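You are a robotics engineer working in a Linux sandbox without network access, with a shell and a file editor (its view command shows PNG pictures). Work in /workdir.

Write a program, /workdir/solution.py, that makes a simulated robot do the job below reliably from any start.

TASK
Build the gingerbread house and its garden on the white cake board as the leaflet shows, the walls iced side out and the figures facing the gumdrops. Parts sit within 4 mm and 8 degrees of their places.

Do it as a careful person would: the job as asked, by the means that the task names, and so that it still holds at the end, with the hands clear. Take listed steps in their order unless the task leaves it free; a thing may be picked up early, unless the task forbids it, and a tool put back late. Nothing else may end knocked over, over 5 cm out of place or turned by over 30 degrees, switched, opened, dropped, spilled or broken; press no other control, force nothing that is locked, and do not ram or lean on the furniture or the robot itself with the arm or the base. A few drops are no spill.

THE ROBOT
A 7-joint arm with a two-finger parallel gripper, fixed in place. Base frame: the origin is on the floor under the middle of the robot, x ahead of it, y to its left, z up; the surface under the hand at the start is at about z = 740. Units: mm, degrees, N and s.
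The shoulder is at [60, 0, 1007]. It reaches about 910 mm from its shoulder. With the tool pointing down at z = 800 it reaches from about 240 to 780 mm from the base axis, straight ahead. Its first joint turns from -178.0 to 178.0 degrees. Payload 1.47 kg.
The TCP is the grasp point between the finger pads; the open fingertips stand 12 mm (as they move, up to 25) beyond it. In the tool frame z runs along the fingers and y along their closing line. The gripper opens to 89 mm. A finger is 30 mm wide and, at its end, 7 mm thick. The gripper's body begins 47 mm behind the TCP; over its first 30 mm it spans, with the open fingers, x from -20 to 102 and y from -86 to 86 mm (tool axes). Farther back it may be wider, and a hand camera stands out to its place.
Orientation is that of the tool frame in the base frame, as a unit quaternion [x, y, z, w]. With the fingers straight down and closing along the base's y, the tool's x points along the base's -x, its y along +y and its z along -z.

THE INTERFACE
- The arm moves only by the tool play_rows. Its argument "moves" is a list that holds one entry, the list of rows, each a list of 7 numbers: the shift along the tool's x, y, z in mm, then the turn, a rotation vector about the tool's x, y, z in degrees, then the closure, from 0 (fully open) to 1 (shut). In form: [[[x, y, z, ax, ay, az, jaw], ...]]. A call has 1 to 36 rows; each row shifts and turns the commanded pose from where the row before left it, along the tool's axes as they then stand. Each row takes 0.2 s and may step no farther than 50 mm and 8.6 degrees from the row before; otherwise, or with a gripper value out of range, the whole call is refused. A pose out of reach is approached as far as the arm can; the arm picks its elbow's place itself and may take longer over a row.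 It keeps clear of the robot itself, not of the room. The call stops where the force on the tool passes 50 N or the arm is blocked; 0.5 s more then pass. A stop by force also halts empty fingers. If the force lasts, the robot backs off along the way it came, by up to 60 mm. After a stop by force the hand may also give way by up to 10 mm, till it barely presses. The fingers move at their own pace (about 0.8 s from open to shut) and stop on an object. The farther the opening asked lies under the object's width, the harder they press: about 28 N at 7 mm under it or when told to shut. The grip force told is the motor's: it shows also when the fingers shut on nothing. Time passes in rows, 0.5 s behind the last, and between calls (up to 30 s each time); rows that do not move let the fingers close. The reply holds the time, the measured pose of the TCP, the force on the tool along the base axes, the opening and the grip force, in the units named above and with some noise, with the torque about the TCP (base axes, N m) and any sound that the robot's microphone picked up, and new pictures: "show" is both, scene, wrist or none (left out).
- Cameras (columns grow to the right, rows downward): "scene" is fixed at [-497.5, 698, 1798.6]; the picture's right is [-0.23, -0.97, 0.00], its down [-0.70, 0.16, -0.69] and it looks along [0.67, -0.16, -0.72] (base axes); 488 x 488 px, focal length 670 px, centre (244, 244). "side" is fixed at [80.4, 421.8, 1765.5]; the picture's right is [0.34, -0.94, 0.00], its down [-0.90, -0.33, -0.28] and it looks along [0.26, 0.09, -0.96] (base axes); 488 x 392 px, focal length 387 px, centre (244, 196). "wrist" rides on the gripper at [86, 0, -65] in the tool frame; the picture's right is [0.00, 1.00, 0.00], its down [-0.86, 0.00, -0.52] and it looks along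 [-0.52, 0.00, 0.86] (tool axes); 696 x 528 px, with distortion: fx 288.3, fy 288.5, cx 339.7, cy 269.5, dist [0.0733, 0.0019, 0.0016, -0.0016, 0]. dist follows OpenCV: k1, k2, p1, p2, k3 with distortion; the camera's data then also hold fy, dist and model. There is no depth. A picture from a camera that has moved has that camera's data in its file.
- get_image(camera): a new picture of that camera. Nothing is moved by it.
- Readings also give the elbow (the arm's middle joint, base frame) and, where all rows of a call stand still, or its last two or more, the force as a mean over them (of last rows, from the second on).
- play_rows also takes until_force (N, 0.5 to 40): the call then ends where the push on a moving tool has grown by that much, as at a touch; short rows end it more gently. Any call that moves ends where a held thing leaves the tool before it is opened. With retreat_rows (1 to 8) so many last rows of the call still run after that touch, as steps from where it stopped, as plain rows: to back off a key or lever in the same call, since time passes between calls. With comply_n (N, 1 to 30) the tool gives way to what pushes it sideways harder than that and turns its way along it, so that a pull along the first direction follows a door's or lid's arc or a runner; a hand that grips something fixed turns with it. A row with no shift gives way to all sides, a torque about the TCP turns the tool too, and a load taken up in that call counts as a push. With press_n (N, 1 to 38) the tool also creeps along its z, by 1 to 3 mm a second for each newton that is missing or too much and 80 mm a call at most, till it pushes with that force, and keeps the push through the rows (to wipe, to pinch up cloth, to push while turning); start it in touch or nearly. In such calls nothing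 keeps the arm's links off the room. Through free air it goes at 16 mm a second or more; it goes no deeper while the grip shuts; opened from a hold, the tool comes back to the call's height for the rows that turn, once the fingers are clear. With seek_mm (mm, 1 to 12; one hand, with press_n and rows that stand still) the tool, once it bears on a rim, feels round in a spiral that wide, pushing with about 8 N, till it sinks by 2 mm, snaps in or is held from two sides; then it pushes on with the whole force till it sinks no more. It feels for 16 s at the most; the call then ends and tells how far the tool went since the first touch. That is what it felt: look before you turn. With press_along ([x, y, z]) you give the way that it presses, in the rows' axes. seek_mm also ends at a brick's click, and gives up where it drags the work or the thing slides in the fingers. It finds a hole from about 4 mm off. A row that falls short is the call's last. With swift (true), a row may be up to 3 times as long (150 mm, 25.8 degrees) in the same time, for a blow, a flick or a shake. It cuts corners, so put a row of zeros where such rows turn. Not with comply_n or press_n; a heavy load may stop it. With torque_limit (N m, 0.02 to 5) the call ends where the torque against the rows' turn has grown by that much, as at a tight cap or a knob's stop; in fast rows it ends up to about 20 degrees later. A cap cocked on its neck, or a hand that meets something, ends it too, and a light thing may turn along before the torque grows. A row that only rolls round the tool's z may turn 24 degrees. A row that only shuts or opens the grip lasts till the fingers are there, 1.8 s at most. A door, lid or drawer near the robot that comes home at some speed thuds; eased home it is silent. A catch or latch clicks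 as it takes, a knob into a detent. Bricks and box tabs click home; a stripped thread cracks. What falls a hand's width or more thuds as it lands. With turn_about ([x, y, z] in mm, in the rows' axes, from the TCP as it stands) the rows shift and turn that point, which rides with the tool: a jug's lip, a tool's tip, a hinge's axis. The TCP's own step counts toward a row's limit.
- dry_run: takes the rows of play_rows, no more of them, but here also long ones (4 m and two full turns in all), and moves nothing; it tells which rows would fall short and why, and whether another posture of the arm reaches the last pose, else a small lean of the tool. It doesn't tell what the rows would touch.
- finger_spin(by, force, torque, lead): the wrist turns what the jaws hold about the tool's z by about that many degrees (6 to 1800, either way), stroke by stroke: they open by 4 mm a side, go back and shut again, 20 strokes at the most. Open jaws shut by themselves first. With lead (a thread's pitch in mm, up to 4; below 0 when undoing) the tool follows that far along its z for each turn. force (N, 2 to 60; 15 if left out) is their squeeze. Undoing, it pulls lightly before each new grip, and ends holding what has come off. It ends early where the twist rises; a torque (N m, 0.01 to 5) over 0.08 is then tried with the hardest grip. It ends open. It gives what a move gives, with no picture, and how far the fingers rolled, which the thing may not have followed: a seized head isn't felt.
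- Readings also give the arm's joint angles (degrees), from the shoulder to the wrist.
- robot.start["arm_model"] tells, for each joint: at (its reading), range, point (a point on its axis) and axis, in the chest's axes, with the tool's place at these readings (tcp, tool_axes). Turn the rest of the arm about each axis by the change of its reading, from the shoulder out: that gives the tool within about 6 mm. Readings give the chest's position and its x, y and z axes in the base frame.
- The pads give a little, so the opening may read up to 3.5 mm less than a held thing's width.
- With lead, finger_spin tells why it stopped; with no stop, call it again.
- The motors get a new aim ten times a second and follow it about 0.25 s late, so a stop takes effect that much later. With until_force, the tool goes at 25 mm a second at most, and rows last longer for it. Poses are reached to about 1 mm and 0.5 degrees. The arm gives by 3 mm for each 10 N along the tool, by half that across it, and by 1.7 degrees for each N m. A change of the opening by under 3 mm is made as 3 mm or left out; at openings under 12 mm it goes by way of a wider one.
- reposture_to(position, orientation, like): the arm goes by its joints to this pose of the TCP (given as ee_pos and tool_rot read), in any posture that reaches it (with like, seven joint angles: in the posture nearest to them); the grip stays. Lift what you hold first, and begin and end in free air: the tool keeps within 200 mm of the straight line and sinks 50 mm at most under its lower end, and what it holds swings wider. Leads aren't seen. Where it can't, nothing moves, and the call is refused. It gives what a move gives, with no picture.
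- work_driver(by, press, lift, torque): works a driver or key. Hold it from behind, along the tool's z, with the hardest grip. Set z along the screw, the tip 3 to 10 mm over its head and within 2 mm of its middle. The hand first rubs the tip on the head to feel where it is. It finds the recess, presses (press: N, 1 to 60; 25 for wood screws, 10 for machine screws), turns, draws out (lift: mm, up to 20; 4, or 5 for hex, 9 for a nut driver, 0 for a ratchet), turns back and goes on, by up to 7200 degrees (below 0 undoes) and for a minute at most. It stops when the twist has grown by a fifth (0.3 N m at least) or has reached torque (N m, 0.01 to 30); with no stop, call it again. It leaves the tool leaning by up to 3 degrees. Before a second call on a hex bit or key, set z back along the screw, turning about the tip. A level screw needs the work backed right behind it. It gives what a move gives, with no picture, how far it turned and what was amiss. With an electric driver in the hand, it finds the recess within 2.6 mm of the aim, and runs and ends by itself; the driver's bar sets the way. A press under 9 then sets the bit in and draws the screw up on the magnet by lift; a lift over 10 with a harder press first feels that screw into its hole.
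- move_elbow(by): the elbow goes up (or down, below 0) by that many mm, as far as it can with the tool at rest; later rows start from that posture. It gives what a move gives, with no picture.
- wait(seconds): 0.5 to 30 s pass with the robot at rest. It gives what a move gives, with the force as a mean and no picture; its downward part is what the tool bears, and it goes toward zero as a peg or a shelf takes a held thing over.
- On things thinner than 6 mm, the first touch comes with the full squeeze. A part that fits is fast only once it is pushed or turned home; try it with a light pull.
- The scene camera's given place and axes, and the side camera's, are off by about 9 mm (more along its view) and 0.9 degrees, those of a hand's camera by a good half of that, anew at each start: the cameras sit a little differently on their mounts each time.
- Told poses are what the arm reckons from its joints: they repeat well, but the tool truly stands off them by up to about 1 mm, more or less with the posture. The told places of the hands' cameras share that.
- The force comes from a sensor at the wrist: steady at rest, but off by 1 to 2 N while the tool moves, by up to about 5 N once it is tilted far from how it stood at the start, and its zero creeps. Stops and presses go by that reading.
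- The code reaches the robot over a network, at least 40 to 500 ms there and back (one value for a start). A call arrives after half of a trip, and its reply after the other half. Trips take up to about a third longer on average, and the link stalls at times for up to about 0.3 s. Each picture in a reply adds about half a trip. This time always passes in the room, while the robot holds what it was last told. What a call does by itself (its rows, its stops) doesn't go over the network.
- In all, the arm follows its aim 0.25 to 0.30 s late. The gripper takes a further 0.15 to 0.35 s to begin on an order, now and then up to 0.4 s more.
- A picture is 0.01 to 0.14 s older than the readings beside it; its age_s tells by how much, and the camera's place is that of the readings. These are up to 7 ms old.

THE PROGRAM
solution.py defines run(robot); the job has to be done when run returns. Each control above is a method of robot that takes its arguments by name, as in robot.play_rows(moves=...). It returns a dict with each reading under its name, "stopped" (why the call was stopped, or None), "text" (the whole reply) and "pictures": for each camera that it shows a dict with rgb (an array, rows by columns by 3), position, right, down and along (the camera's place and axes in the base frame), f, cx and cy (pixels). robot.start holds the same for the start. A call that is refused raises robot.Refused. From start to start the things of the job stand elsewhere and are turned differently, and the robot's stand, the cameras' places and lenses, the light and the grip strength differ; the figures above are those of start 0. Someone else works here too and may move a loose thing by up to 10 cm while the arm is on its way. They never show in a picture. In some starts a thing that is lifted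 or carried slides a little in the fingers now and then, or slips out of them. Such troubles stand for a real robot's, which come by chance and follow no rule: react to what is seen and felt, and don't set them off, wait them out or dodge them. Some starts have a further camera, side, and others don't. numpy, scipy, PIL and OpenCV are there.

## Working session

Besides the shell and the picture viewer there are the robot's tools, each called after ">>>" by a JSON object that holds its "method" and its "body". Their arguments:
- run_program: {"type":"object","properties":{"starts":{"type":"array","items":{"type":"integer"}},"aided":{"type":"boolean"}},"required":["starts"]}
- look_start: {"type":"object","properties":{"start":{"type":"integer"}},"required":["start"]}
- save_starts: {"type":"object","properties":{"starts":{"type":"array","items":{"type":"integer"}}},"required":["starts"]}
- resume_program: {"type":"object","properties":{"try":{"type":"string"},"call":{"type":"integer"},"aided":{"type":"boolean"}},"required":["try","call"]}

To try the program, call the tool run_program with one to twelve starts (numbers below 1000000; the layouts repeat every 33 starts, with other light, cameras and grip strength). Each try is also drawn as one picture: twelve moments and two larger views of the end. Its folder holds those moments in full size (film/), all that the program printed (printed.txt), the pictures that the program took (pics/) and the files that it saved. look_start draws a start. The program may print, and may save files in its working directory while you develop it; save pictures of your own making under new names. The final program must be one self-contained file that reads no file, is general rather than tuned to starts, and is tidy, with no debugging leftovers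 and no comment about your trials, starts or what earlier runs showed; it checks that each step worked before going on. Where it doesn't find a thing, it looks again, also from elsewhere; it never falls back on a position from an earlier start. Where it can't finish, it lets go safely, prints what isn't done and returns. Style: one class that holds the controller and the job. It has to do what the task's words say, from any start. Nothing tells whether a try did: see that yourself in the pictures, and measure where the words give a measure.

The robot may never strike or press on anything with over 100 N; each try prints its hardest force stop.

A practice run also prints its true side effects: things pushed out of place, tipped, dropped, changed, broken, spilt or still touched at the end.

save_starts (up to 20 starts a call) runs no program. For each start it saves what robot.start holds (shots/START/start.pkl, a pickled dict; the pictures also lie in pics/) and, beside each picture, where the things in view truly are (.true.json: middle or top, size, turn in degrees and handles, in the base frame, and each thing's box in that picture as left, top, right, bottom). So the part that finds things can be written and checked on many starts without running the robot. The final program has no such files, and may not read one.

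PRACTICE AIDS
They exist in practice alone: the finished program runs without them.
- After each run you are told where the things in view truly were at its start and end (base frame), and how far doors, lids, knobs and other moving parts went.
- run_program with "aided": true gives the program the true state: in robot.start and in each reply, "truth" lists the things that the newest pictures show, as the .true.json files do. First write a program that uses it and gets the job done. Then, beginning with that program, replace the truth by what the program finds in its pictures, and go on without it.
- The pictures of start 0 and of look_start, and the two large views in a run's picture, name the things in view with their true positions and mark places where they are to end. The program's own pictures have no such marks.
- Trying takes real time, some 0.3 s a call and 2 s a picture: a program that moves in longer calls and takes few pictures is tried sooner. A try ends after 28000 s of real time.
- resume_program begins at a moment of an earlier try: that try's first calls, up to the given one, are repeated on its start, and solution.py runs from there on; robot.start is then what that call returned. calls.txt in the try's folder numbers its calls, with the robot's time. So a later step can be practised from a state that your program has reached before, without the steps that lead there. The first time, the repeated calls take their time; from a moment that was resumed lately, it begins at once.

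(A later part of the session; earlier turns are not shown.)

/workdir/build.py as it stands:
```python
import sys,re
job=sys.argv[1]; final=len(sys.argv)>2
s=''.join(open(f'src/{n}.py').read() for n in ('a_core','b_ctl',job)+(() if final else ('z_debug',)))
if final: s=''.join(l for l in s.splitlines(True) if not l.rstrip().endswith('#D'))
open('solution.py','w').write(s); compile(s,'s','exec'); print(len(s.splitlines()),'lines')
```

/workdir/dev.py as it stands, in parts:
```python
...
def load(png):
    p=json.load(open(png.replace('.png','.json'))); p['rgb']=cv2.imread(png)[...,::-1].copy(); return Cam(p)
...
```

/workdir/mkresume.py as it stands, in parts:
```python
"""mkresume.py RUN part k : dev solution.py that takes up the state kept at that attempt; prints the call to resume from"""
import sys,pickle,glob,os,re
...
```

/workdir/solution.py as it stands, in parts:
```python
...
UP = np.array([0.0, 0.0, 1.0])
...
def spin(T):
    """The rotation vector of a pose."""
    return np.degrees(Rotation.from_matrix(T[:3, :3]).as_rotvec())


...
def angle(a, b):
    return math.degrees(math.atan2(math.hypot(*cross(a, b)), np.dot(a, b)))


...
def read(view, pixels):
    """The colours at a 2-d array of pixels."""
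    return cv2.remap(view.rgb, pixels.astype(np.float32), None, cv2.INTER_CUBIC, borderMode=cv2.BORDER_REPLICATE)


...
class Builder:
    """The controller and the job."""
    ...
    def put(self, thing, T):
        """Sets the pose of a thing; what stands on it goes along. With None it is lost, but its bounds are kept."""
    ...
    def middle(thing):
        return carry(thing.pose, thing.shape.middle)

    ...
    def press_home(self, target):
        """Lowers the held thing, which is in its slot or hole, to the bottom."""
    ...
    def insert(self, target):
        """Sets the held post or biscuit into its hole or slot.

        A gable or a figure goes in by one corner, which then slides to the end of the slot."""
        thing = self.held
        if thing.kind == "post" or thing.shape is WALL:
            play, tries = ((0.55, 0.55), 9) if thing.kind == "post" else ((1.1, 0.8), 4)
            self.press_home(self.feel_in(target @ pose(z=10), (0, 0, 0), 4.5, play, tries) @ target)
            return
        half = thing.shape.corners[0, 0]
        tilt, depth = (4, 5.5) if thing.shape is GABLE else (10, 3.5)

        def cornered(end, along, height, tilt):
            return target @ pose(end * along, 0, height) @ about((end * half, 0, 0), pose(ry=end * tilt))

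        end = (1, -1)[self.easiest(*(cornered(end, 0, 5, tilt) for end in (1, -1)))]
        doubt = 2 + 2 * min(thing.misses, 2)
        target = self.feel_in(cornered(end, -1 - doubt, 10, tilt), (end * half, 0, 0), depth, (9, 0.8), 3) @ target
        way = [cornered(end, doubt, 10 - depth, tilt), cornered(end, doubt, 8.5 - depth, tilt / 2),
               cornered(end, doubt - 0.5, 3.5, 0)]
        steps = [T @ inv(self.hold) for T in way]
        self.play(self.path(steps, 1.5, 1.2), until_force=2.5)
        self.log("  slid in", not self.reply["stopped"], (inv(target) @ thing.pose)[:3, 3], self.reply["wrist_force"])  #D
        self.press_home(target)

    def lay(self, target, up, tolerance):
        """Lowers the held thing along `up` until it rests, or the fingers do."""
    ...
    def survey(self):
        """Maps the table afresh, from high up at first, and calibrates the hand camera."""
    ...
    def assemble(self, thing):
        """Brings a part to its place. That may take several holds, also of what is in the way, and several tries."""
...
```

```bash
cd /workdir && cut -c1-200 runs/044_start119/log.txt
```

```text
[0 1034s] == orange gumdrop 0
[2 1044s]   gumdrop orange gumdrop [436.15 187.72  -6.6 ] axis [ 0.   -0.02  1.  ] 0.85 next 0.66
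[2 1044s]   grasp orange gumdrop 8.99 side 94.74 tilt 45.0 span 563.59 room 3.42 [-11.     0.    21.46] 1.87
[3 1048s]   measure orange gumdrop [781.27 204.95 749.17] [0.02 0.02 0.01] [-0.42 -0.04  0.  ] 0.88 (0.9786943013160501, 36)
[5 1053s]   down [0.   0.41 0.46] None [0.2, 0.3, 0.0]
[7 1056s]   grip 16.2 18.3 3.6
[8 1058s]   lifted 3.9 [-0.1, 0.5, -0.3]
[8 1058s]   place orange gumdrop board side 150.0 tilt 42.85 room 1.51 lean 0.0 763.33
[9 1062s]   hold 0.41 [-0.07  0.07 -0.09] [-0.01 -0.04 -0.01] loose 0.53 [-0.38  0.12 -0.11] [-0.02 -0.27 -0.03] 3.8
[9 1062s]   refresh board [-0.06 -0.21 -0.13] [-0.   -0.    0.08] 0.95
[14 1071s]   laid [-0.38 -0.04  0.86] STOP [0.0, 0.8, 0.3]
[17 1079s]   refresh board [0.04 0.12 0.07] [ 0.   -0.   -0.03] 0.86
[17 1079s]   tight orange gumdrop [ 0.39 -0.04 -0.96] [ 0.29 -0.2  -0.  ] 0.8 loose 0.84
[17 1079s]   CHECK orange gumdrop [ 0.39 -0.04 -0.96] [ 0.29 -0.2  -0.  ] 0.8
[17 1079s] == purple gumdrop 0
[19 1087s]   gumdrop purple gumdrop [380.46 -35.43   9.69] axis [-0.01 -0.01  1.  ] 0.81 next 0.6
[19 1087s]   refresh tray [-0.5   0.17 -0.23] [ 0.   -0.01 -0.04] 0.96
[19 1087s]   grasp purple gumdrop 2.0 side 75.0 tilt 0.0 span 455.95 room 3.91 [ 0.    0.   18.96] 0.64
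[20 1090s]   measure purple gumdrop [584.19  87.09 765.33] [ 0.   -0.02  0.02] [ 0.64 -0.26 -0.  ] 0.86 (0.9912145325801938, 44)
[22 1095s]   down [ 0.71 -0.41  0.59] None [0.0, 0.1, 0.5]
[24 1098s]   grip 16.2 18.3 4.7
[25 1099s]   lifted 4.3 [0.0, 0.0, 0.4]
[25 1099s]   place purple gumdrop board side 90.0 tilt 1.6 room 1.56 lean 0.0 763.9
[26 1104s]   hold 0.6 [0.01 0.13 0.  ] [-0.01  0.   -0.  ] loose 0.6 [ 0.28  0.13 -0.2 ] [-0.01  0.11 -0.  ] 4.6
[26 1104s]   refresh board [-0.43 -0.12  0.  ] [ 0.    0.   -0.03] 0.91
[30 1111s]   laid [ 0.14  0.19 -0.24] None [0.0, 0.1, 0.2]
[33 1118s]   refresh board [ 0.17 -0.1  -0.44] [ 0.    0.01 -0.04] 0.97
[33 1118s]   tight purple gumdrop [ 0.08 -0.39 -0.82] [-0.01  0.12  0.  ] 0.87 loose 0.88
[33 1118s]   CHECK purple gumdrop [ 0.08 -0.39 -0.82] [-0.01  0.12  0.  ] 0.87
```

```bash
cd /workdir && python mkresume.py 036_start117 "right tree" 0 >/dev/null; python - <<'E'
import pickle
d=pickle.load(open('runs/036_start117/dump.pkl','rb')); t={t[0]:t for t in d['trail']}[283]
s=open('solution.py').read()
s=s.replace("else (10, 3.5)","else VAR[0]")
s=s.replace("""        self.press_home(target)

    def lay(""","""        tr = self.robot.get_image(camera="wrist")["truth"]; tr = tr["things"] if isinstance(tr, dict) else tr
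        x = min(tr, key=lambda t: norm(t["centre"] - self.middle(thing)))
        print(VAR[0], end, "stop" if self.reply["stopped"] else "free", (inv(target) @ thing.pose)[:3, 3], spin(inv(target) @ thing.pose)[1].round(1), "tilt", x["tilt"], self.reply["wrist_force"])
        self.press_home(target)

    def lay(""")
s+=f'''
VAR=[(10,3.5)]
def _build(b):
    b.survey(); p=[p for p in b.parts if p.name=="right tree"][0]
    b.aim=b.tool; b.gap=6.55; b.held=p; p.on=None; b.hold=np.array({t[8].tolist()}); p.misses=1; b.put(p,b.tool@b.hold)
    b.assemble(p)
    b.examine=lambda thing, views: setattr(thing,"done",True)
    G=b.choose_grasp
    grasps=Builder.grasps
    for k in range(42):
        VAR[0]=[(10,3.5),(13,3.5),(13,2.8)][k%3]
        b.grasps=lambda thing: [(c,g) for c,g in grasps(b,thing) if abs(angle(g[:3,2],-UP)-20)<1]
        p.done=False; p.on=None
        b.assemble(p)
        if not p.done: break
Builder.build=_build
'''
open('solution.py','w').write(s)
E
```

```text
(no output)
```

>>> {"method": "resume_program", "body": {"try": "036_start117", "call": 283, "aided": true}}

```text
start 117: the program ran to its end; ended at 2534 s after 997 calls; force stops 0; side effects: none; picture: runs/045_start117/film.png
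truly, at the start (base frame, mm): slotted cake board middle [375.0, 488.0, 748.0], turned -45.0 degrees; back gable middle [200.0, 783.0, 804.0], turned -45.0 degrees; door gable middle [151.0, 733.0, 804.0], turned -45.0 degrees; gingerbread wall middle [86.0, 699.0, 779.0], turned -45.0 degrees; gingerbread wall middle [176.0, 609.0, 779.0], turned -45.0 degrees; gingerbread tree middle [295.0, 688.0, 786.0], turned -45.0 degrees; gingerbread tree middle [245.0, 639.0, 786.0], turned -45.0 degrees; gingerbread man middle [120.0, 573.0, 779.0], turned -45.0 degrees; gingerbread snowman middle [50.0, 643.0, 780.0], turned -45.0 degrees; roof slab middle [632.0, 355.0, 767.0], turned 127.0 degrees; roof slab middle [539.0, 298.0, 767.0], turned -45.0 degrees; long candy stick middle [487.0, 247.0, 768.0], turned 45.0 degrees; short candy stick middle [707.0, 276.0, 775.0], turned 135.0 degrees; short candy stick middle [673.0, 242.0, 775.0], turned 135.0 degrees; short candy stick middle [639.0, 208.0, 775.0], turned 135.0 degrees; short candy stick middle [605.0, 174.0, 775.0], turned 135.0 degrees
truly, at the end (base frame, mm): slotted cake board middle [375.0, 488.0, 748.0], turned -45.0 degrees; back gable middle [438.0, 552.0, 804.0], turned 135.0 degrees; door gable middle [367.0, 481.0, 804.0], turned -45.0 degrees; gingerbread wall middle [366.0, 552.0, 779.0], turned -135.0 degrees; gingerbread tree middle [465.0, 433.0, 786.0], turned -45.0 degrees; gingerbread tree middle [320.0, 578.0, 786.0], turned -45.0 degrees; gingerbread man middle [120.0, 573.0, 779.0], turned -45.0 degrees; gingerbread snowman middle [50.0, 643.0, 780.0], turned -45.0 degrees; roof slab middle [375.0, 545.0, 844.0], turned -135.0 degrees; roof slab middle [431.0, 488.0, 844.0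], turned 45.0 degrees; long candy stick middle [404.0, 518.0, 869.0], turned -45.0 degrees; short candy stick middle [364.0, 426.0, 776.0], turned 105.0 degrees; short candy stick middle [313.0, 476.0, 776.0], turned 150.0 degrees; short candy stick middle [514.0, 473.0, 776.0], turned 165.0 degrees; short candy stick middle [359.0, 628.0, 776.0], turned -120.0 degrees; red gumdrop middle [571.0, 78.0, 750.0], turned 26.0 degrees
]
(10, 3.5) 1 free [1.35 0.19 3.47] 0.0 tilt 2 [1.0, 1.4, 0.5]
(13, 3.5) 1 free [2.13 0.31 3.54] -0.0 tilt 2 [2.2, 1.7, 0.5]
(13, 2.8) 1 free [0.93 0.29 4.31] 0.2 tilt 2 [1.2, 1.3, 0.4]
(10, 3.5) 1 free [ 1.8  -0.73  3.62] 0.0 tilt 3 [1.3, 1.3, 0.4]
(13, 3.5) 1 free [1.25 0.21 3.44] 0.1 tilt 2 [1.3, 1.4, 0.6]
(13, 2.8) 1 free [1.95 0.85 3.47] -0.2 tilt 3 [1.2, 1.1, 0.2]
(10, 3.5) 1 free [1.79 0.28 3.7 ] 0.1 tilt 3 [1.0, 1.4, 0.3]
(13, 3.5) 1 stop [ 1.67 -0.07  4.8 ] 3.1 tilt 12 [1.5, 0.9, 0.0]
(13, 3.5) 1 free [ 1.59 -0.38  3.31] -0.0 tilt 2 [1.6, 1.3, 0.4]
(13, 2.8) 1 free [0.46 0.02 3.93] 0.2 tilt 1 [1.5, 1.2, 0.4]
(10, 3.5) 1 free [ 2.09 -0.13  3.55] -0.1 tilt 3 [1.1, 1.2, 0.2]
(13, 3.5) 1 free [1.92 0.47 3.71] 0.2 tilt 3 [1.5, 0.8, 0.2]
(13, 2.8) 1 free [ 1.02 -0.53  3.01] 0.1 tilt 2 [1.4, 0.8, 0.2]
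(10, 3.5) 1 free [ 0.98 -0.33  3.47] 0.3 tilt 1 [1.3, 1.0, 0.3]
(13, 3.5) 1 free [1.62 0.19 3.16] 0.2 tilt 2 [1.1, 1.1, -0.2]
(13, 2.8) 1 free [ 1.4  -0.52  3.64] 0.1 tilt 3 [1.0, 0.7, 0.0]
(10, 3.5) 1 free [ 1.62 -0.15  3.83] -0.1 tilt 3 [1.2, 0.1, 0.0]
(13, 3.5) 1 free [1.55 0.29 3.92] -0.1 tilt 2 [0.9, 0.3, 0.0]
(13, 2.8) 1 free [1.9  0.17 3.99] -0.0 tilt 2 [1.1, 0.1, -0.1]
(10, 3.5) 1 free [2.11 0.1  3.58] 0.2 tilt 2 [1.0, 0.2, -0.1]
(13, 3.5) 1 free [1.57 0.05 3.92] -0.1 tilt 3 [0.7, 0.0, -0.4]
(13, 2.8) 1 free [1.6  0.03 3.81] 0.0 tilt 2 [0.6, 0.2, -0.5]
(10, 3.5) 1 free [1.12 0.56 3.58] 0.1 tilt 3 [1.1, 0.1, -0.4]
(13, 3.5) 1 free [ 2.   -0.1   3.09] -0.2 tilt 2 [0.7, 0.0, -0.2]
(13, 2.8) 1 free [ 0.98 -0.52  3.53] 0.1 tilt 2 [1.2, -0.2, -0.1]
(10, 3.5) 1 stop [1.8  0.28 5.5 ] 3.7 tilt 6 [1.2, -0.4, 0.3]
(13, 3.5) 1 free [1.7  0.29 3.61] -0.1 tilt 2 [1.1, -0.2, 0.0]
(13, 2.8) 1 free [ 1.72 -0.31  3.  ] -0.0 tilt 2 [0.8, 0.1, 0.2]
(10, 3.5) 1 free [2.26 0.47 3.85] -0.1 tilt 1 [0.5, -0.4, 0.4]
(13, 3.5) 1 free [1.55 0.29 4.05] 0.0 tilt 2 [0.9, -0.3, 0.9]
(13, 2.8) 1 stop [ 1.49 -0.11  5.14] 2.3 tilt 11 [0.5, -0.4, 0.2]
(13, 2.8) 1 free [1.47 0.03 3.4 ] 0.1 tilt 2 [0.9, -0.4, 0.3]
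(10, 3.5) 1 free [1.09 0.36 3.9 ] 0.1 tilt 2 [1.2, -0.5, 0.1]
(13, 3.5) 1 free [1.2  0.33 3.8 ] -0.1 tilt 2 [1.2, -0.5, 0.4]
(13, 2.8) 1 free [ 2.37 -0.16  3.6 ] -0.3 tilt 2 [0.9, -0.4, 0.6]
(10, 3.5) 1 free [ 1.41 -0.09  3.83] -0.2 tilt 2 [0.7, -0.6, 0.3]
(13, 3.5) 1 free [1.81 0.19 3.17] 0.1 tilt 3 [0.7, -0.4, 0.0]
(13, 2.8) 1 stop [ 3.32 -0.1   9.75] 11.1 tilt 17 [0.5, -0.7, -0.2]
(13, 2.8) 1 free [ 2.06 -0.27  3.35] -0.1 tilt 1 [1.0, -1.2, -0.1]
cpu 24 calls 949 shots 188
```

```bash
cd /workdir && python build.py c_job && rm -rf src_046 && cp -r src src_046
```

```text
1822 lines
```

>>> {"method": "run_program", "body": {"starts": [121,122,123,125,126,127,128,129,130,131,132,133]}}

```text
start 121: the program ran to its end; ended at 1107 s after 480 calls; force stops 0; side effects: none; picture: runs/046_start121/film.png
truly, at the start (base frame, mm): slotted cake board middle [510.0, 80.0, 748.0], turned -90.0 degrees; back gable middle [595.0, 412.0, 804.0], turned -90.0 degrees; door gable middle [525.0, 412.0, 804.0], turned -90.0 degrees; gingerbread wall middle [455.0, 434.0, 779.0], turned -90.0 degrees; gingerbread wall middle [455.0, 306.0, 779.0], turned -90.0 degrees; gingerbread tree middle [595.0, 278.0, 786.0], turned -90.0 degrees; gingerbread tree middle [525.0, 278.0, 786.0], turned -90.0 degrees; gingerbread man middle [390.0, 320.0, 779.0], turned -90.0 degrees; gingerbread snowman middle [390.0, 420.0, 780.0], turned -90.0 degrees; roof slab middle [595.0, -201.0, 767.0], turned 93.0 degrees; roof slab middle [492.0, -171.0, 767.0], turned -87.0 degrees; long candy stick middle [419.0, -174.0, 768.0], turned 3.0 degrees; short candy stick middle [602.0, -300.0, 775.0], turned 93.0 degrees; short candy stick middle [554.0, -302.0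, 775.0], turned 93.0 degrees; short candy stick middle [506.0, -305.0, 775.0], turned 93.0 degrees; short candy stick middle [458.0, -308.0, 775.0], turned 93.0 degrees
truly, at the end (base frame, mm): slotted cake board middle [510.0, 80.0, 748.0], turned -90.0 degrees; back gable middle [600.0, 79.0, 804.0], turned 90.0 degrees; door gable middle [500.0, 80.0, 804.0], turned -90.0 degrees; gingerbread wall middle [550.0, 28.0, 779.0], turned 0.0 degrees; gingerbread wall middle [550.0, 132.0, 779.0], turned -180.0 degrees; gingerbread tree middle [535.0, -22.0, 786.0], turned -90.0 degrees; gingerbread tree middle [534.0, 182.0, 786.0], turned -90.0 degrees; gingerbread man middle [460.0, 171.0, 779.0], turned -90.0 degrees; gingerbread snowman middle [461.0, -11.0, 780.0], turned -90.0 degrees; roof slab middle [549.0, 40.0, 844.0], turned 0.0 degrees; roof slab middle [551.0, 120.0, 844.0], turned 180.0 degrees; long candy stick middle [550.0, 80.0, 869.0], turned 90.0 degrees; short candy stick middle [458.0, 43.0, 776.0], turned 30.0 degrees; short candy stick middle [458.0, 116.0, 776.0], turned 90.0 degrees; short candy stick middle [598.0, -30.0, 776.0], turned 135.0 degrees; short candy stick middle [598.0, 189.0, 776.0], turned 60.0 degrees
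The house and its garden are built.
cpu 42 calls 477 shots 157

start 122: the program ran to its end; ended at 1148 s after 499 calls; force stops 0; side effects: none; picture: runs/046_start122/film.png
truly, at the start (base frame, mm): slotted cake board middle [560.0, 130.0, 748.0], turned -90.0 degrees; back gable middle [645.0, 462.0, 804.0], turned -90.0 degrees; door gable middle [575.0, 462.0, 804.0], turned -90.0 degrees; gingerbread wall middle [505.0, 484.0, 779.0], turned -90.0 degrees; gingerbread wall middle [505.0, 356.0, 779.0], turned -90.0 degrees; gingerbread tree middle [645.0, 328.0, 786.0], turned -90.0 degrees; gingerbread tree middle [575.0, 328.0, 786.0], turned -90.0 degrees; gingerbread man middle [440.0, 370.0, 779.0], turned -90.0 degrees; gingerbread snowman middle [440.0, 470.0, 780.0], turned -90.0 degrees; roof slab middle [632.0, -123.0, 767.0], turned -89.0 degrees; roof slab middle [542.0, -124.0, 767.0], turned -89.0 degrees; long candy stick middle [470.0, -125.0, 768.0], turned 1.0 degrees; short candy stick middle [648.0, -258.0, 775.0], turned 91.0 degrees; short candy stick middle [600.0, -258.0, 775.0], turned 91.0 degrees; short candy stick middle [552.0, -259.0, 775.0], turned 91.0 degrees; short candy stick middle [504.0, -260.0, 775.0], turned 91.0 degrees
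truly, at the end (base frame, mm): slotted cake board middle [560.0, 130.0, 748.0], turned -90.0 degrees; back gable middle [650.0, 130.0, 804.0], turned 90.0 degrees; door gable middle [550.0, 131.0, 804.0], turned -90.0 degrees; gingerbread wall middle [601.0, 78.0, 779.0], turned 0.0 degrees; gingerbread wall middle [601.0, 181.0, 779.0], turned 180.0 degrees; gingerbread tree middle [585.0, 28.0, 786.0], turned -90.0 degrees; gingerbread tree middle [584.0, 233.0, 786.0], turned -90.0 degrees; gingerbread man middle [510.0, 222.0, 779.0], turned -90.0 degrees; gingerbread snowman middle [510.0, 39.0, 780.0], turned -90.0 degrees; roof slab middle [600.0, 90.0, 844.0], turned 0.0 degrees; roof slab middle [600.0, 170.0, 844.0], turned 180.0 degrees; long candy stick middle [600.0, 130.0, 869.0], turned 90.0 degrees; short candy stick middle [508.0, 94.0, 776.0], turned 30.0 degrees; short candy stick middle [508.0, 166.0, 776.0], turned 90.0 degrees; short candy stick middle [648.0, 20.0, 776.0], turned 150.0 degrees; short candy stick middle [648.0, 240.0, 776.0], turned 60.0 degrees
The house and its garden are built.
cpu 40 calls 498 shots 153

start 123: the program ran to its end; ended at 967 s after 449 calls; force stops 0; side effects: none; picture: runs/046_start123/film.png
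truly, at the start (base frame, mm): slotted cake board middle [431.0, 401.0, 748.0], turned -46.0 degrees; back gable middle [271.0, 712.0, 804.0], turned -45.0 degrees; door gable middle [221.0, 663.0, 804.0], turned -45.0 degrees; gingerbread wall middle [156.0, 629.0, 779.0], turned -45.0 degrees; gingerbread wall middle [247.0, 538.0, 779.0], turned -45.0 degrees; gingerbread tree middle [366.0, 617.0, 786.0], turned -45.0 degrees; gingerbread tree middle [316.0, 568.0, 786.0], turned -45.0 degrees; gingerbread man middle [191.0, 502.0, 779.0], turned -45.0 degrees; gingerbread snowman middle [120.0, 573.0, 780.0], turned -45.0 degrees; roof slab middle [694.0, 278.0, 767.0], turned -45.0 degrees; roof slab middle [630.0, 215.0, 767.0], turned -45.0 degrees; long candy stick middle [578.0, 164.0, 768.0], turned 45.0 degrees; short candy stick middle [798.0, 191.0, 775.0], turned 135.0 degrees; short candy stick middle [764.0, 158.0, 775.0], turned 135.0 degrees; short candy stick middle [730.0, 124.0, 775.0], turned 135.0 degrees; short candy stick middle [695.0, 90.0, 775.0], turned 135.0 degrees
truly, at the end (base frame, mm): slotted cake board middle [431.0, 401.0, 748.0], turned -46.0 degrees; back gable middle [496.0, 464.0, 804.0], turned 134.0 degrees; door gable middle [424.0, 394.0, 804.0], turned -46.0 degrees; gingerbread wall middle [497.0, 392.0, 779.0], turned 44.0 degrees; gingerbread wall middle [425.0, 466.0, 779.0], turned -136.0 degrees; gingerbread tree middle [521.0, 345.0, 786.0], turned -46.0 degrees; gingerbread tree middle [378.0, 491.0, 786.0], turned -46.0 degrees; gingerbread man middle [332.0, 432.0, 779.0], turned -46.0 degrees; gingerbread snowman middle [460.0, 300.0, 780.0], turned -46.0 degrees; roof slab middle [488.0, 400.0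, 844.0], turned 44.0 degrees; roof slab middle [433.0, 458.0, 844.0], turned -136.0 degrees; long candy stick middle [460.0, 429.0, 869.0], turned 134.0 degrees; short candy stick middle [420.0, 338.0, 776.0], turned 178.0 degrees; short candy stick middle [370.0, 390.0, 776.0], turned 149.0 degrees; short candy stick middle [572.0, 383.0, 776.0], turned 165.0 degrees; short candy stick middle [417.0, 541.0, 776.0], turned 105.0 degrees
The house and its garden are built.
cpu 39 calls 447 shots 143

start 125: the program ran to its end; ended at 1044 s after 508 calls; force stops 0; side effects: none; picture: runs/046_start125/film.png
truly, at the start (base frame, mm): slotted cake board middle [410.0, 311.0, 748.0], turned -45.0 degrees; back gable middle [235.0, 606.0, 804.0], turned -45.0 degrees; door gable middle [186.0, 556.0, 804.0], turned -45.0 degrees; gingerbread wall middle [121.0, 523.0, 779.0], turned -45.0 degrees; gingerbread wall middle [211.0, 432.0, 779.0], turned -45.0 degrees; gingerbread tree middle [330.0, 511.0, 786.0], turned -45.0 degrees; gingerbread tree middle [281.0, 462.0, 786.0], turned -45.0 degrees; gingerbread man middle [156.0, 396.0, 779.0], turned -45.0 degrees; gingerbread snowman middle [85.0, 467.0, 780.0], turned -45.0 degrees; roof slab middle [603.0, 265.0, 767.0], turned 133.0 degrees; roof slab middle [574.0, 122.0, 767.0], turned -45.0 degrees; long candy stick middle [523.0, 70.0, 768.0], turned 45.0 degrees; short candy stick middle [742.0, 99.0, 775.0], turned 135.0 degrees; short candy stick middle [709.0, 65.0, 775.0], turned 135.0 degrees; short candy stick middle [675.0, 31.0, 775.0], turned 135.0 degrees; short candy stick middle [641.0, -3.0, 775.0], turned 135.0 degrees
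truly, at the end (base frame, mm): slotted cake board middle [410.0, 311.0, 748.0], turned -45.0 degrees; back gable middle [474.0, 374.0, 804.0], turned 135.0 degrees; door gable middle [403.0, 303.0, 804.0], turned -45.0 degrees; gingerbread wall middle [475.0, 304.0, 779.0], turned 45.0 degrees; gingerbread wall middle [402.0, 376.0, 779.0], turned -135.0 degrees; gingerbread tree middle [500.0, 256.0, 786.0], turned -45.0 degrees; gingerbread tree middle [355.0, 401.0, 786.0], turned -45.0 degrees; gingerbread man middle [310.0, 340.0, 779.0], turned -45.0 degrees; gingerbread snowman middle [439.0, 211.0, 780.0], turned -45.0 degrees; roof slab middle [410.0, 367.0, 844.0], turned -135.0 degrees; roof slab middle [467.0, 310.0, 844.0], turned 45.0 degrees; long candy stick middle [439.0, 339.0, 869.0], turned 135.0 degrees; short candy stick middle [398.0, 249.0, 776.0], turned 104.0 degrees; short candy stick middle [349.0, 300.0, 776.0], turned 121.0 degrees; short candy stick middle [550.0, 295.0, 776.0], turned -178.0 degrees; short candy stick middle [395.0, 451.0, 776.0], turned 90.0 degrees
The house and its garden are built.
cpu 40 calls 506 shots 138

start 126: the program ran to its end; ended at 987 s after 440 calls; force stops 0; side effects: none; picture: runs/046_start126/film.png
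truly, at the start (base frame, mm): slotted cake board middle [481.0, 382.0, 748.0], turned -45.0 degrees; back gable middle [306.0, 677.0, 804.0], turned -45.0 degrees; door gable middle [257.0, 627.0, 804.0], turned -45.0 degrees; gingerbread wall middle [192.0, 593.0, 779.0], turned -45.0 degrees; gingerbread wall middle [282.0, 503.0, 779.0], turned -45.0 degrees; gingerbread tree middle [401.0, 582.0, 786.0], turned -45.0 degrees; gingerbread tree middle [351.0, 532.0, 786.0], turned -45.0 degrees; gingerbread man middle [226.0, 467.0, 779.0], turned -45.0 degrees; gingerbread snowman middle [156.0, 537.0, 780.0], turned -45.0 degrees; roof slab middle [703.0, 257.0, 767.0], turned -41.0 degrees; roof slab middle [644.0, 189.0, 767.0], turned -41.0 degrees; long candy stick middle [596.0, 134.0, 768.0], turned 49.0 degrees; short candy stick middle [813.0, 178.0, 775.0], turned 139.0 degrees; short candy stick middle [781.0, 141.0, 775.0], turned 139.0 degrees; short candy stick middle [750.0, 105.0, 775.0], turned 139.0 degrees; short candy stick middle [718.0, 69.0, 775.0], turned 139.0 degrees
truly, at the end (base frame, mm): slotted cake board middle [481.0, 382.0, 748.0], turned -45.0 degrees; back gable middle [545.0, 445.0, 804.0], turned 135.0 degrees; door gable middle [473.0, 375.0, 804.0], turned -45.0 degrees; gingerbread wall middle [545.0, 373.0, 779.0], turned 45.0 degrees; gingerbread wall middle [473.0, 447.0, 779.0], turned -135.0 degrees; gingerbread tree middle [571.0, 327.0, 786.0], turned -45.0 degrees; gingerbread tree middle [426.0, 472.0, 786.0], turned -45.0 degrees; gingerbread man middle [381.0, 411.0, 779.0], turned -45.0 degrees; gingerbread snowman middle [510.0, 282.0, 780.0], turned -45.0 degrees; roof slab middle [537.0, 381.0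, 844.0], turned 45.0 degrees; roof slab middle [481.0, 438.0, 844.0], turned -135.0 degrees; long candy stick middle [509.0, 410.0, 869.0], turned 135.0 degrees; short candy stick middle [470.0, 319.0, 776.0], turned -165.0 degrees; short candy stick middle [419.0, 370.0, 776.0], turned 165.0 degrees; short candy stick middle [621.0, 366.0, 776.0], turned 165.0 degrees; short candy stick middle [465.0, 523.0, 776.0], turned -180.0 degrees
The house and its garden are built.
cpu 37 calls 438 shots 135

start 127: the program ran to its end; ended at 999 s after 476 calls; force stops 0; side effects: none; picture: runs/046_start127/film.png
truly, at the start (base frame, mm): slotted cake board middle [375.0, 417.0, 748.0], turned -45.0 degrees; back gable middle [200.0, 712.0, 804.0], turned -45.0 degrees; door gable middle [151.0, 663.0, 804.0], turned -45.0 degrees; gingerbread wall middle [86.0, 629.0, 779.0], turned -45.0 degrees; gingerbread wall middle [176.0, 538.0, 779.0], turned -45.0 degrees; gingerbread tree middle [295.0, 617.0, 786.0], turned -45.0 degrees; gingerbread tree middle [245.0, 568.0, 786.0], turned -45.0 degrees; gingerbread man middle [120.0, 502.0, 779.0], turned -45.0 degrees; gingerbread snowman middle [50.0, 573.0, 780.0], turned -45.0 degrees; roof slab middle [612.0, 306.0, 767.0], turned -44.0 degrees; roof slab middle [550.0, 241.0, 767.0], turned -44.0 degrees; long candy stick middle [500.0, 188.0, 768.0], turned 46.0 degrees; short candy stick middle [719.0, 223.0, 775.0], turned 136.0 degrees; short candy stick middle [686.0, 188.0, 775.0], turned 136.0 degrees; short candy stick middle [653.0, 153.0, 775.0], turned 136.0 degrees; short candy stick middle [620.0, 118.0, 775.0], turned 136.0 degrees
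truly, at the end (base frame, mm): slotted cake board middle [375.0, 417.0, 748.0], turned -45.0 degrees; back gable middle [439.0, 481.0, 804.0], turned 135.0 degrees; door gable middle [368.0, 410.0, 804.0], turned -45.0 degrees; gingerbread wall middle [439.0, 409.0, 779.0], turned 45.0 degrees; gingerbread wall middle [367.0, 482.0, 779.0], turned -135.0 degrees; gingerbread tree middle [465.0, 363.0, 786.0], turned -45.0 degrees; gingerbread tree middle [320.0, 507.0, 786.0], turned -44.0 degrees; gingerbread man middle [275.0, 447.0, 779.0], turned -45.0 degrees; gingerbread snowman middle [405.0, 317.0, 780.0], turned -45.0 degrees; roof slab middle [432.0, 417.0, 844.0], turned 45.0 degrees; roof slab middle [375.0, 473.0, 844.0], turned -135.0 degrees; long candy stick middle [404.0, 446.0, 869.0], turned -45.0 degrees; short candy stick middle [364.0, 355.0, 776.0], turned 103.0 degrees; short candy stick middle [312.0, 405.0, 776.0], turned 121.0 degrees; short candy stick middle [515.0, 402.0, 776.0], turned -180.0 degrees; short candy stick middle [359.0, 558.0, 776.0], turned 90.0 degrees
The house and its garden are built.
cpu 38 calls 475 shots 138

start 128: the program ran to its end; ended at 1222 s after 505 calls; force stops 0; side effects: none; picture: runs/046_start128/film.png
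truly, at the start (base frame, mm): slotted cake board middle [375.0, 346.0, 748.0], turned -45.0 degrees; back gable middle [200.0, 641.0, 804.0], turned -45.0 degrees; door gable middle [151.0, 592.0, 804.0], turned -45.0 degrees; gingerbread wall middle [86.0, 558.0, 779.0], turned -45.0 degrees; gingerbread wall middle [176.0, 467.0, 779.0], turned -45.0 degrees; gingerbread tree middle [295.0, 547.0, 786.0], turned -45.0 degrees; gingerbread tree middle [245.0, 497.0, 786.0], turned -45.0 degrees; gingerbread man middle [120.0, 431.0, 779.0], turned -45.0 degrees; gingerbread snowman middle [50.0, 502.0, 780.0], turned -45.0 degrees; roof slab middle [602.0, 221.0, 767.0], turned -45.0 degrees; roof slab middle [539.0, 157.0, 767.0], turned -45.0 degrees; long candy stick middle [487.0, 105.0, 768.0], turned 45.0 degrees; short candy stick middle [707.0, 134.0, 775.0], turned 135.0 degrees; short candy stick middle [673.0, 100.0, 775.0], turned 135.0 degrees; short candy stick middle [639.0, 66.0, 775.0], turned 135.0 degrees; short candy stick middle [605.0, 33.0, 775.0], turned 135.0 degrees
truly, at the end (base frame, mm): slotted cake board middle [375.0, 346.0, 748.0], turned -45.0 degrees; back gable middle [439.0, 410.0, 804.0], turned 135.0 degrees; door gable middle [367.0, 339.0, 804.0], turned -45.0 degrees; gingerbread wall middle [439.0, 337.0, 779.0], turned 45.0 degrees; gingerbread wall middle [367.0, 411.0, 779.0], turned -135.0 degrees; gingerbread tree middle [465.0, 292.0, 786.0], turned -45.0 degrees; gingerbread tree middle [319.0, 436.0, 786.0], turned -45.0 degrees; gingerbread man middle [274.0, 376.0, 779.0], turned -45.0 degrees; gingerbread snowman middle [404.0, 246.0, 780.0], turned -45.0 degrees; roof slab middle [374.0, 402.0, 844.0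], turned -135.0 degrees; roof slab middle [432.0, 347.0, 844.0], turned 45.0 degrees; long candy stick middle [404.0, 375.0, 869.0], turned -45.0 degrees; short candy stick middle [364.0, 284.0, 776.0], turned 90.0 degrees; short candy stick middle [312.0, 335.0, 776.0], turned 120.0 degrees; short candy stick middle [515.0, 331.0, 776.0], turned -180.0 degrees; short candy stick middle [359.0, 486.0, 776.0], turned 90.0 degrees
The house and its garden are built.
cpu 46 calls 502 shots 153

start 129: the program ran to its end; ended at 929 s after 417 calls; force stops 0; side effects: none; picture: runs/046_start129/film.png
truly, at the start (base frame, mm): slotted cake board middle [399.0, 428.0, 748.0], turned -50.0 degrees; back gable middle [235.0, 747.0, 804.0], turned -45.0 degrees; door gable middle [186.0, 698.0, 804.0], turned -45.0 degrees; gingerbread wall middle [121.0, 664.0, 779.0], turned -45.0 degrees; gingerbread wall middle [211.0, 573.0, 779.0], turned -45.0 degrees; gingerbread tree middle [330.0, 653.0, 786.0], turned -45.0 degrees; gingerbread tree middle [281.0, 603.0, 786.0], turned -45.0 degrees; gingerbread man middle [156.0, 537.0, 779.0], turned -45.0 degrees; gingerbread snowman middle [85.0, 608.0, 780.0], turned -45.0 degrees; roof slab middle [668.0, 347.0, 767.0], turned -46.0 degrees; roof slab middle [603.0, 285.0, 767.0], turned -46.0 degrees; long candy stick middle [550.0, 235.0, 768.0], turned 44.0 degrees; short candy stick middle [771.0, 258.0, 775.0], turned 134.0 degrees; short candy stick middle [736.0, 225.0, 775.0], turned 134.0 degrees; short candy stick middle [701.0, 192.0, 775.0], turned 134.0 degrees; short candy stick middle [666.0, 159.0, 775.0], turned 134.0 degrees
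truly, at the end (base frame, mm): slotted cake board middle [399.0, 428.0, 748.0], turned -50.0 degrees; back gable middle [468.0, 486.0, 804.0], turned 130.0 degrees; door gable middle [391.0, 421.0, 804.0], turned -50.0 degrees; gingerbread wall middle [463.0, 414.0, 779.0], turned 40.0 degrees; gingerbread wall middle [397.0, 493.0, 779.0], turned -140.0 degrees; gingerbread tree middle [484.0, 366.0, 786.0], turned -50.0 degrees; gingerbread tree middle [352.0, 523.0, 786.0], turned -50.0 degrees; gingerbread man middle [302.0, 466.0, 779.0], turned -50.0 degrees; gingerbread snowman middle [420.0, 326.0, 780.0], turned -50.0 degrees; roof slab middle [455.0, 423.0, 844.0], turned 40.0 degrees; roof slab middle [404.0, 485.0, 844.0], turned -140.0 degrees; long candy stick middle [431.0, 454.0, 869.0], turned -50.0 degrees; short candy stick middle [383.0, 367.0, 776.0], turned 85.0 degrees; short candy stick middle [336.0, 421.0, 776.0], turned 164.0 degrees; short candy stick middle [538.0, 400.0, 776.0], turned 85.0 degrees; short candy stick middle [396.0, 569.0, 776.0], turned 98.0 degrees
The house and its garden are built.
cpu 37 calls 416 shots 133

start 130: the program ran to its end; ended at 892 s after 408 calls; force stops 0; side effects: none; picture: runs/046_start130/film.png
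truly, at the start (base frame, mm): slotted cake board middle [314.0, 350.0, 748.0], turned -48.0 degrees; back gable middle [165.0, 677.0, 804.0], turned -45.0 degrees; door gable middle [115.0, 627.0, 804.0], turned -45.0 degrees; gingerbread wall middle [50.0, 593.0, 779.0], turned -45.0 degrees; gingerbread wall middle [141.0, 503.0, 779.0], turned -45.0 degrees; gingerbread tree middle [260.0, 582.0, 786.0], turned -45.0 degrees; gingerbread tree middle [210.0, 532.0, 786.0], turned -45.0 degrees; gingerbread man middle [85.0, 467.0, 779.0], turned -45.0 degrees; gingerbread snowman middle [14.0, 537.0, 780.0], turned -45.0 degrees; roof slab middle [571.0, 243.0, 767.0], turned -50.0 degrees; roof slab middle [502.0, 185.0, 767.0], turned -50.0 degrees; long candy stick middle [447.0, 138.0, 768.0], turned 40.0 degrees; short candy stick middle [668.0, 148.0, 775.0], turned 130.0 degrees; short candy stick middle [631.0, 118.0, 775.0], turned 130.0 degrees; short candy stick middle [595.0, 87.0, 775.0], turned 130.0 degrees; short candy stick middle [558.0, 56.0, 775.0], turned 130.0 degrees
truly, at the end (base frame, mm): slotted cake board middle [314.0, 350.0, 748.0], turned -48.0 degrees; back gable middle [381.0, 410.0, 804.0], turned 132.0 degrees; door gable middle [307.0, 343.0, 804.0], turned -48.0 degrees; gingerbread wall middle [378.0, 338.0, 779.0], turned 42.0 degrees; gingerbread wall middle [310.0, 415.0, 779.0], turned -138.0 degrees; gingerbread tree middle [401.0, 290.0, 786.0], turned -48.0 degrees; gingerbread tree middle [264.0, 443.0, 786.0], turned -48.0 degrees; gingerbread man middle [216.0, 385.0, 779.0], turned -48.0 degrees; gingerbread snowman middle [338.0, 249.0, 780.0], turned -48.0 degrees; roof slab middle [318.0, 407.0, 844.0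], turned -138.0 degrees; roof slab middle [370.0, 346.0, 844.0], turned 42.0 degrees; long candy stick middle [344.0, 376.0, 869.0], turned -48.0 degrees; short candy stick middle [300.0, 288.0, 776.0], turned 86.0 degrees; short candy stick middle [251.0, 343.0, 776.0], turned 101.0 degrees; short candy stick middle [453.0, 327.0, 776.0], turned 177.0 degrees; short candy stick middle [307.0, 490.0, 776.0], turned 87.0 degrees
The house and its garden are built.
cpu 38 calls 406 shots 131

start 131: the program ran to its end; ended at 1108 s after 465 calls; force stops 0; side effects: none; picture: runs/046_start131/film.png
truly, at the start (base frame, mm): slotted cake board middle [439.0, 398.0, 748.0], turned -44.0 degrees; back gable middle [271.0, 712.0, 804.0], turned -45.0 degrees; door gable middle [221.0, 663.0, 804.0], turned -45.0 degrees; gingerbread wall middle [156.0, 629.0, 779.0], turned -45.0 degrees; gingerbread wall middle [247.0, 538.0, 779.0], turned -45.0 degrees; gingerbread tree middle [366.0, 617.0, 786.0], turned -45.0 degrees; gingerbread tree middle [316.0, 568.0, 786.0], turned -45.0 degrees; gingerbread man middle [191.0, 502.0, 779.0], turned -45.0 degrees; gingerbread snowman middle [120.0, 573.0, 780.0], turned -45.0 degrees; roof slab middle [722.0, 255.0, 767.0], turned 131.0 degrees; roof slab middle [618.0, 201.0, 767.0], turned -42.0 degrees; long candy stick middle [569.0, 147.0, 768.0], turned 48.0 degrees; short candy stick middle [787.0, 186.0, 775.0], turned 138.0 degrees; short candy stick middle [755.0, 151.0, 775.0], turned 138.0 degrees; short candy stick middle [722.0, 115.0, 775.0], turned 138.0 degrees; short candy stick middle [690.0, 80.0, 775.0], turned 138.0 degrees
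truly, at the end (base frame, mm): slotted cake board middle [439.0, 398.0, 748.0], turned -44.0 degrees; back gable middle [501.0, 464.0, 804.0], turned 136.0 degrees; door gable middle [432.0, 391.0, 804.0], turned -43.0 degrees; gingerbread wall middle [504.0, 392.0, 779.0], turned 46.0 degrees; gingerbread wall middle [430.0, 463.0, 779.0], turned -134.0 degrees; gingerbread tree middle [530.0, 346.0, 786.0], turned -43.0 degrees; gingerbread tree middle [382.0, 487.0, 786.0], turned -43.0 degrees; gingerbread man middle [338.0, 425.0, 779.0], turned -44.0 degrees; gingerbread snowman middle [470.0, 299.0, 780.0], turned -44.0 degrees; roof slab middle [437.0, 455.0, 844.0], turned -134.0 degrees; roof slab middle [495.0, 399.0, 844.0], turned 46.0 degrees; long candy stick middle [467.0, 428.0, 869.0], turned -44.0 degrees; short candy stick middle [430.0, 335.0, 776.0], turned 167.0 degrees; short candy stick middle [377.0, 385.0, 776.0], turned 144.0 degrees; short candy stick middle [580.0, 386.0, 776.0], turned -179.0 degrees; short candy stick middle [419.0, 538.0, 776.0], turned 106.0 degrees
The house and its garden are built.
cpu 45 calls 465 shots 157

start 132: the program ran to its end; ended at 1091 s after 491 calls; force stops 0; side effects: none; picture: runs/046_start132/film.png
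truly, at the start (base frame, mm): slotted cake board middle [375.0, 488.0, 748.0], turned -45.0 degrees; back gable middle [200.0, 783.0, 804.0], turned -45.0 degrees; door gable middle [151.0, 733.0, 804.0], turned -45.0 degrees; gingerbread wall middle [86.0, 699.0, 779.0], turned -45.0 degrees; gingerbread wall middle [176.0, 609.0, 779.0], turned -45.0 degrees; gingerbread tree middle [295.0, 688.0, 786.0], turned -45.0 degrees; gingerbread tree middle [245.0, 639.0, 786.0], turned -45.0 degrees; gingerbread man middle [120.0, 573.0, 779.0], turned -45.0 degrees; gingerbread snowman middle [50.0, 643.0, 780.0], turned -45.0 degrees; roof slab middle [544.0, 437.0, 767.0], turned 138.0 degrees; roof slab middle [539.0, 298.0, 767.0], turned -45.0 degrees; long candy stick middle [487.0, 247.0, 768.0], turned 45.0 degrees; short candy stick middle [707.0, 276.0, 775.0], turned 135.0 degrees; short candy stick middle [673.0, 242.0, 775.0], turned 135.0 degrees; short candy stick middle [639.0, 208.0, 775.0], turned 135.0 degrees; short candy stick middle [605.0, 174.0, 775.0], turned 135.0 degrees
truly, at the end (base frame, mm): slotted cake board middle [375.0, 488.0, 748.0], turned -45.0 degrees; back gable middle [438.0, 552.0, 804.0], turned 135.0 degrees; door gable middle [368.0, 480.0, 804.0], turned -45.0 degrees; gingerbread wall middle [439.0, 480.0, 779.0], turned 45.0 degrees; gingerbread wall middle [366.0, 553.0, 779.0], turned -135.0 degrees; gingerbread tree middle [465.0, 433.0, 786.0], turned -45.0 degrees; gingerbread tree middle [320.0, 578.0, 786.0], turned -45.0 degrees; gingerbread man middle [275.0, 518.0, 779.0], turned -45.0 degrees; gingerbread snowman middle [404.0, 388.0, 780.0], turned -45.0 degrees; roof slab middle [375.0, 545.0,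 844.0], turned -135.0 degrees; roof slab middle [432.0, 488.0, 844.0], turned 45.0 degrees; long candy stick middle [403.0, 517.0, 869.0], turned -45.0 degrees; short candy stick middle [363.0, 426.0, 776.0], turned 104.0 degrees; short candy stick middle [312.0, 476.0, 776.0], turned -150.0 degrees; short candy stick middle [514.0, 473.0, 776.0], turned 90.0 degrees; short candy stick middle [359.0, 629.0, 776.0], turned -120.0 degrees
The house and its garden are built.
cpu 40 calls 489 shots 140

start 133: the program ran to its end; ended at 1229 s after 513 calls; force stops 0; side effects: none; picture: runs/046_start133/film.png
truly, at the start (base frame, mm): slotted cake board middle [460.0, -70.0, 748.0], turned -90.0 degrees; back gable middle [545.0, 262.0, 804.0], turned -90.0 degrees; door gable middle [475.0, 262.0, 804.0], turned -90.0 degrees; gingerbread wall middle [405.0, 284.0, 779.0], turned -90.0 degrees; gingerbread wall middle [405.0, 156.0, 779.0], turned -90.0 degrees; gingerbread tree middle [545.0, 128.0, 786.0], turned -90.0 degrees; gingerbread tree middle [475.0, 128.0, 786.0], turned -90.0 degrees; gingerbread man middle [340.0, 170.0, 779.0], turned -90.0 degrees; gingerbread snowman middle [340.0, 270.0, 780.0], turned -90.0 degrees; roof slab middle [530.0, -346.0, 767.0], turned -94.0 degrees; roof slab middle [440.0, -340.0, 767.0], turned -94.0 degrees; long candy stick middle [367.0, -336.0, 768.0], turned -4.0 degrees; short candy stick middle [535.0, -482.0, 775.0], turned 86.0 degrees; short candy stick middle [487.0, -479.0, 775.0], turned 86.0 degrees; short candy stick middle [439.0, -476.0, 775.0], turned 86.0 degrees; short candy stick middle [391.0, -473.0, 775.0], turned 86.0 degrees
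truly, at the end (base frame, mm): slotted cake board middle [460.0, -70.0, 748.0], turned -90.0 degrees; back gable middle [550.0, -69.0, 804.0], turned 90.0 degrees; door gable middle [450.0, -69.0, 804.0], turned -90.0 degrees; gingerbread wall middle [501.0, -121.0, 779.0], turned 0.0 degrees; gingerbread wall middle [500.0, -18.0, 779.0], turned 180.0 degrees; gingerbread tree middle [485.0, -172.0, 786.0], turned -90.0 degrees; gingerbread tree middle [485.0, 33.0, 786.0], turned -90.0 degrees; gingerbread man middle [410.0, 22.0, 779.0], turned -90.0 degrees; gingerbread snowman middle [411.0, -162.0, 780.0], turned -90.0 degrees; roof slab middle [501.0, -109.0, 844.0], turned 0.0 degrees; roof slab middle [499.0, -29.0, 844.0], turned -180.0 degrees; long candy stick middle [501.0, -69.0, 869.0], turned 90.0 degrees; short candy stick middle [408.0, -105.0, 776.0], turned 58.0 degrees; short candy stick middle [409.0, -34.0, 776.0], turned 120.0 degrees; short candy stick middle [548.0, -180.0, 776.0], turned 136.0 degrees; short candy stick middle [548.0, 40.0, 776.0], turned 120.0 degrees
The house and its garden are built.
cpu 43 calls 507 shots 154
```

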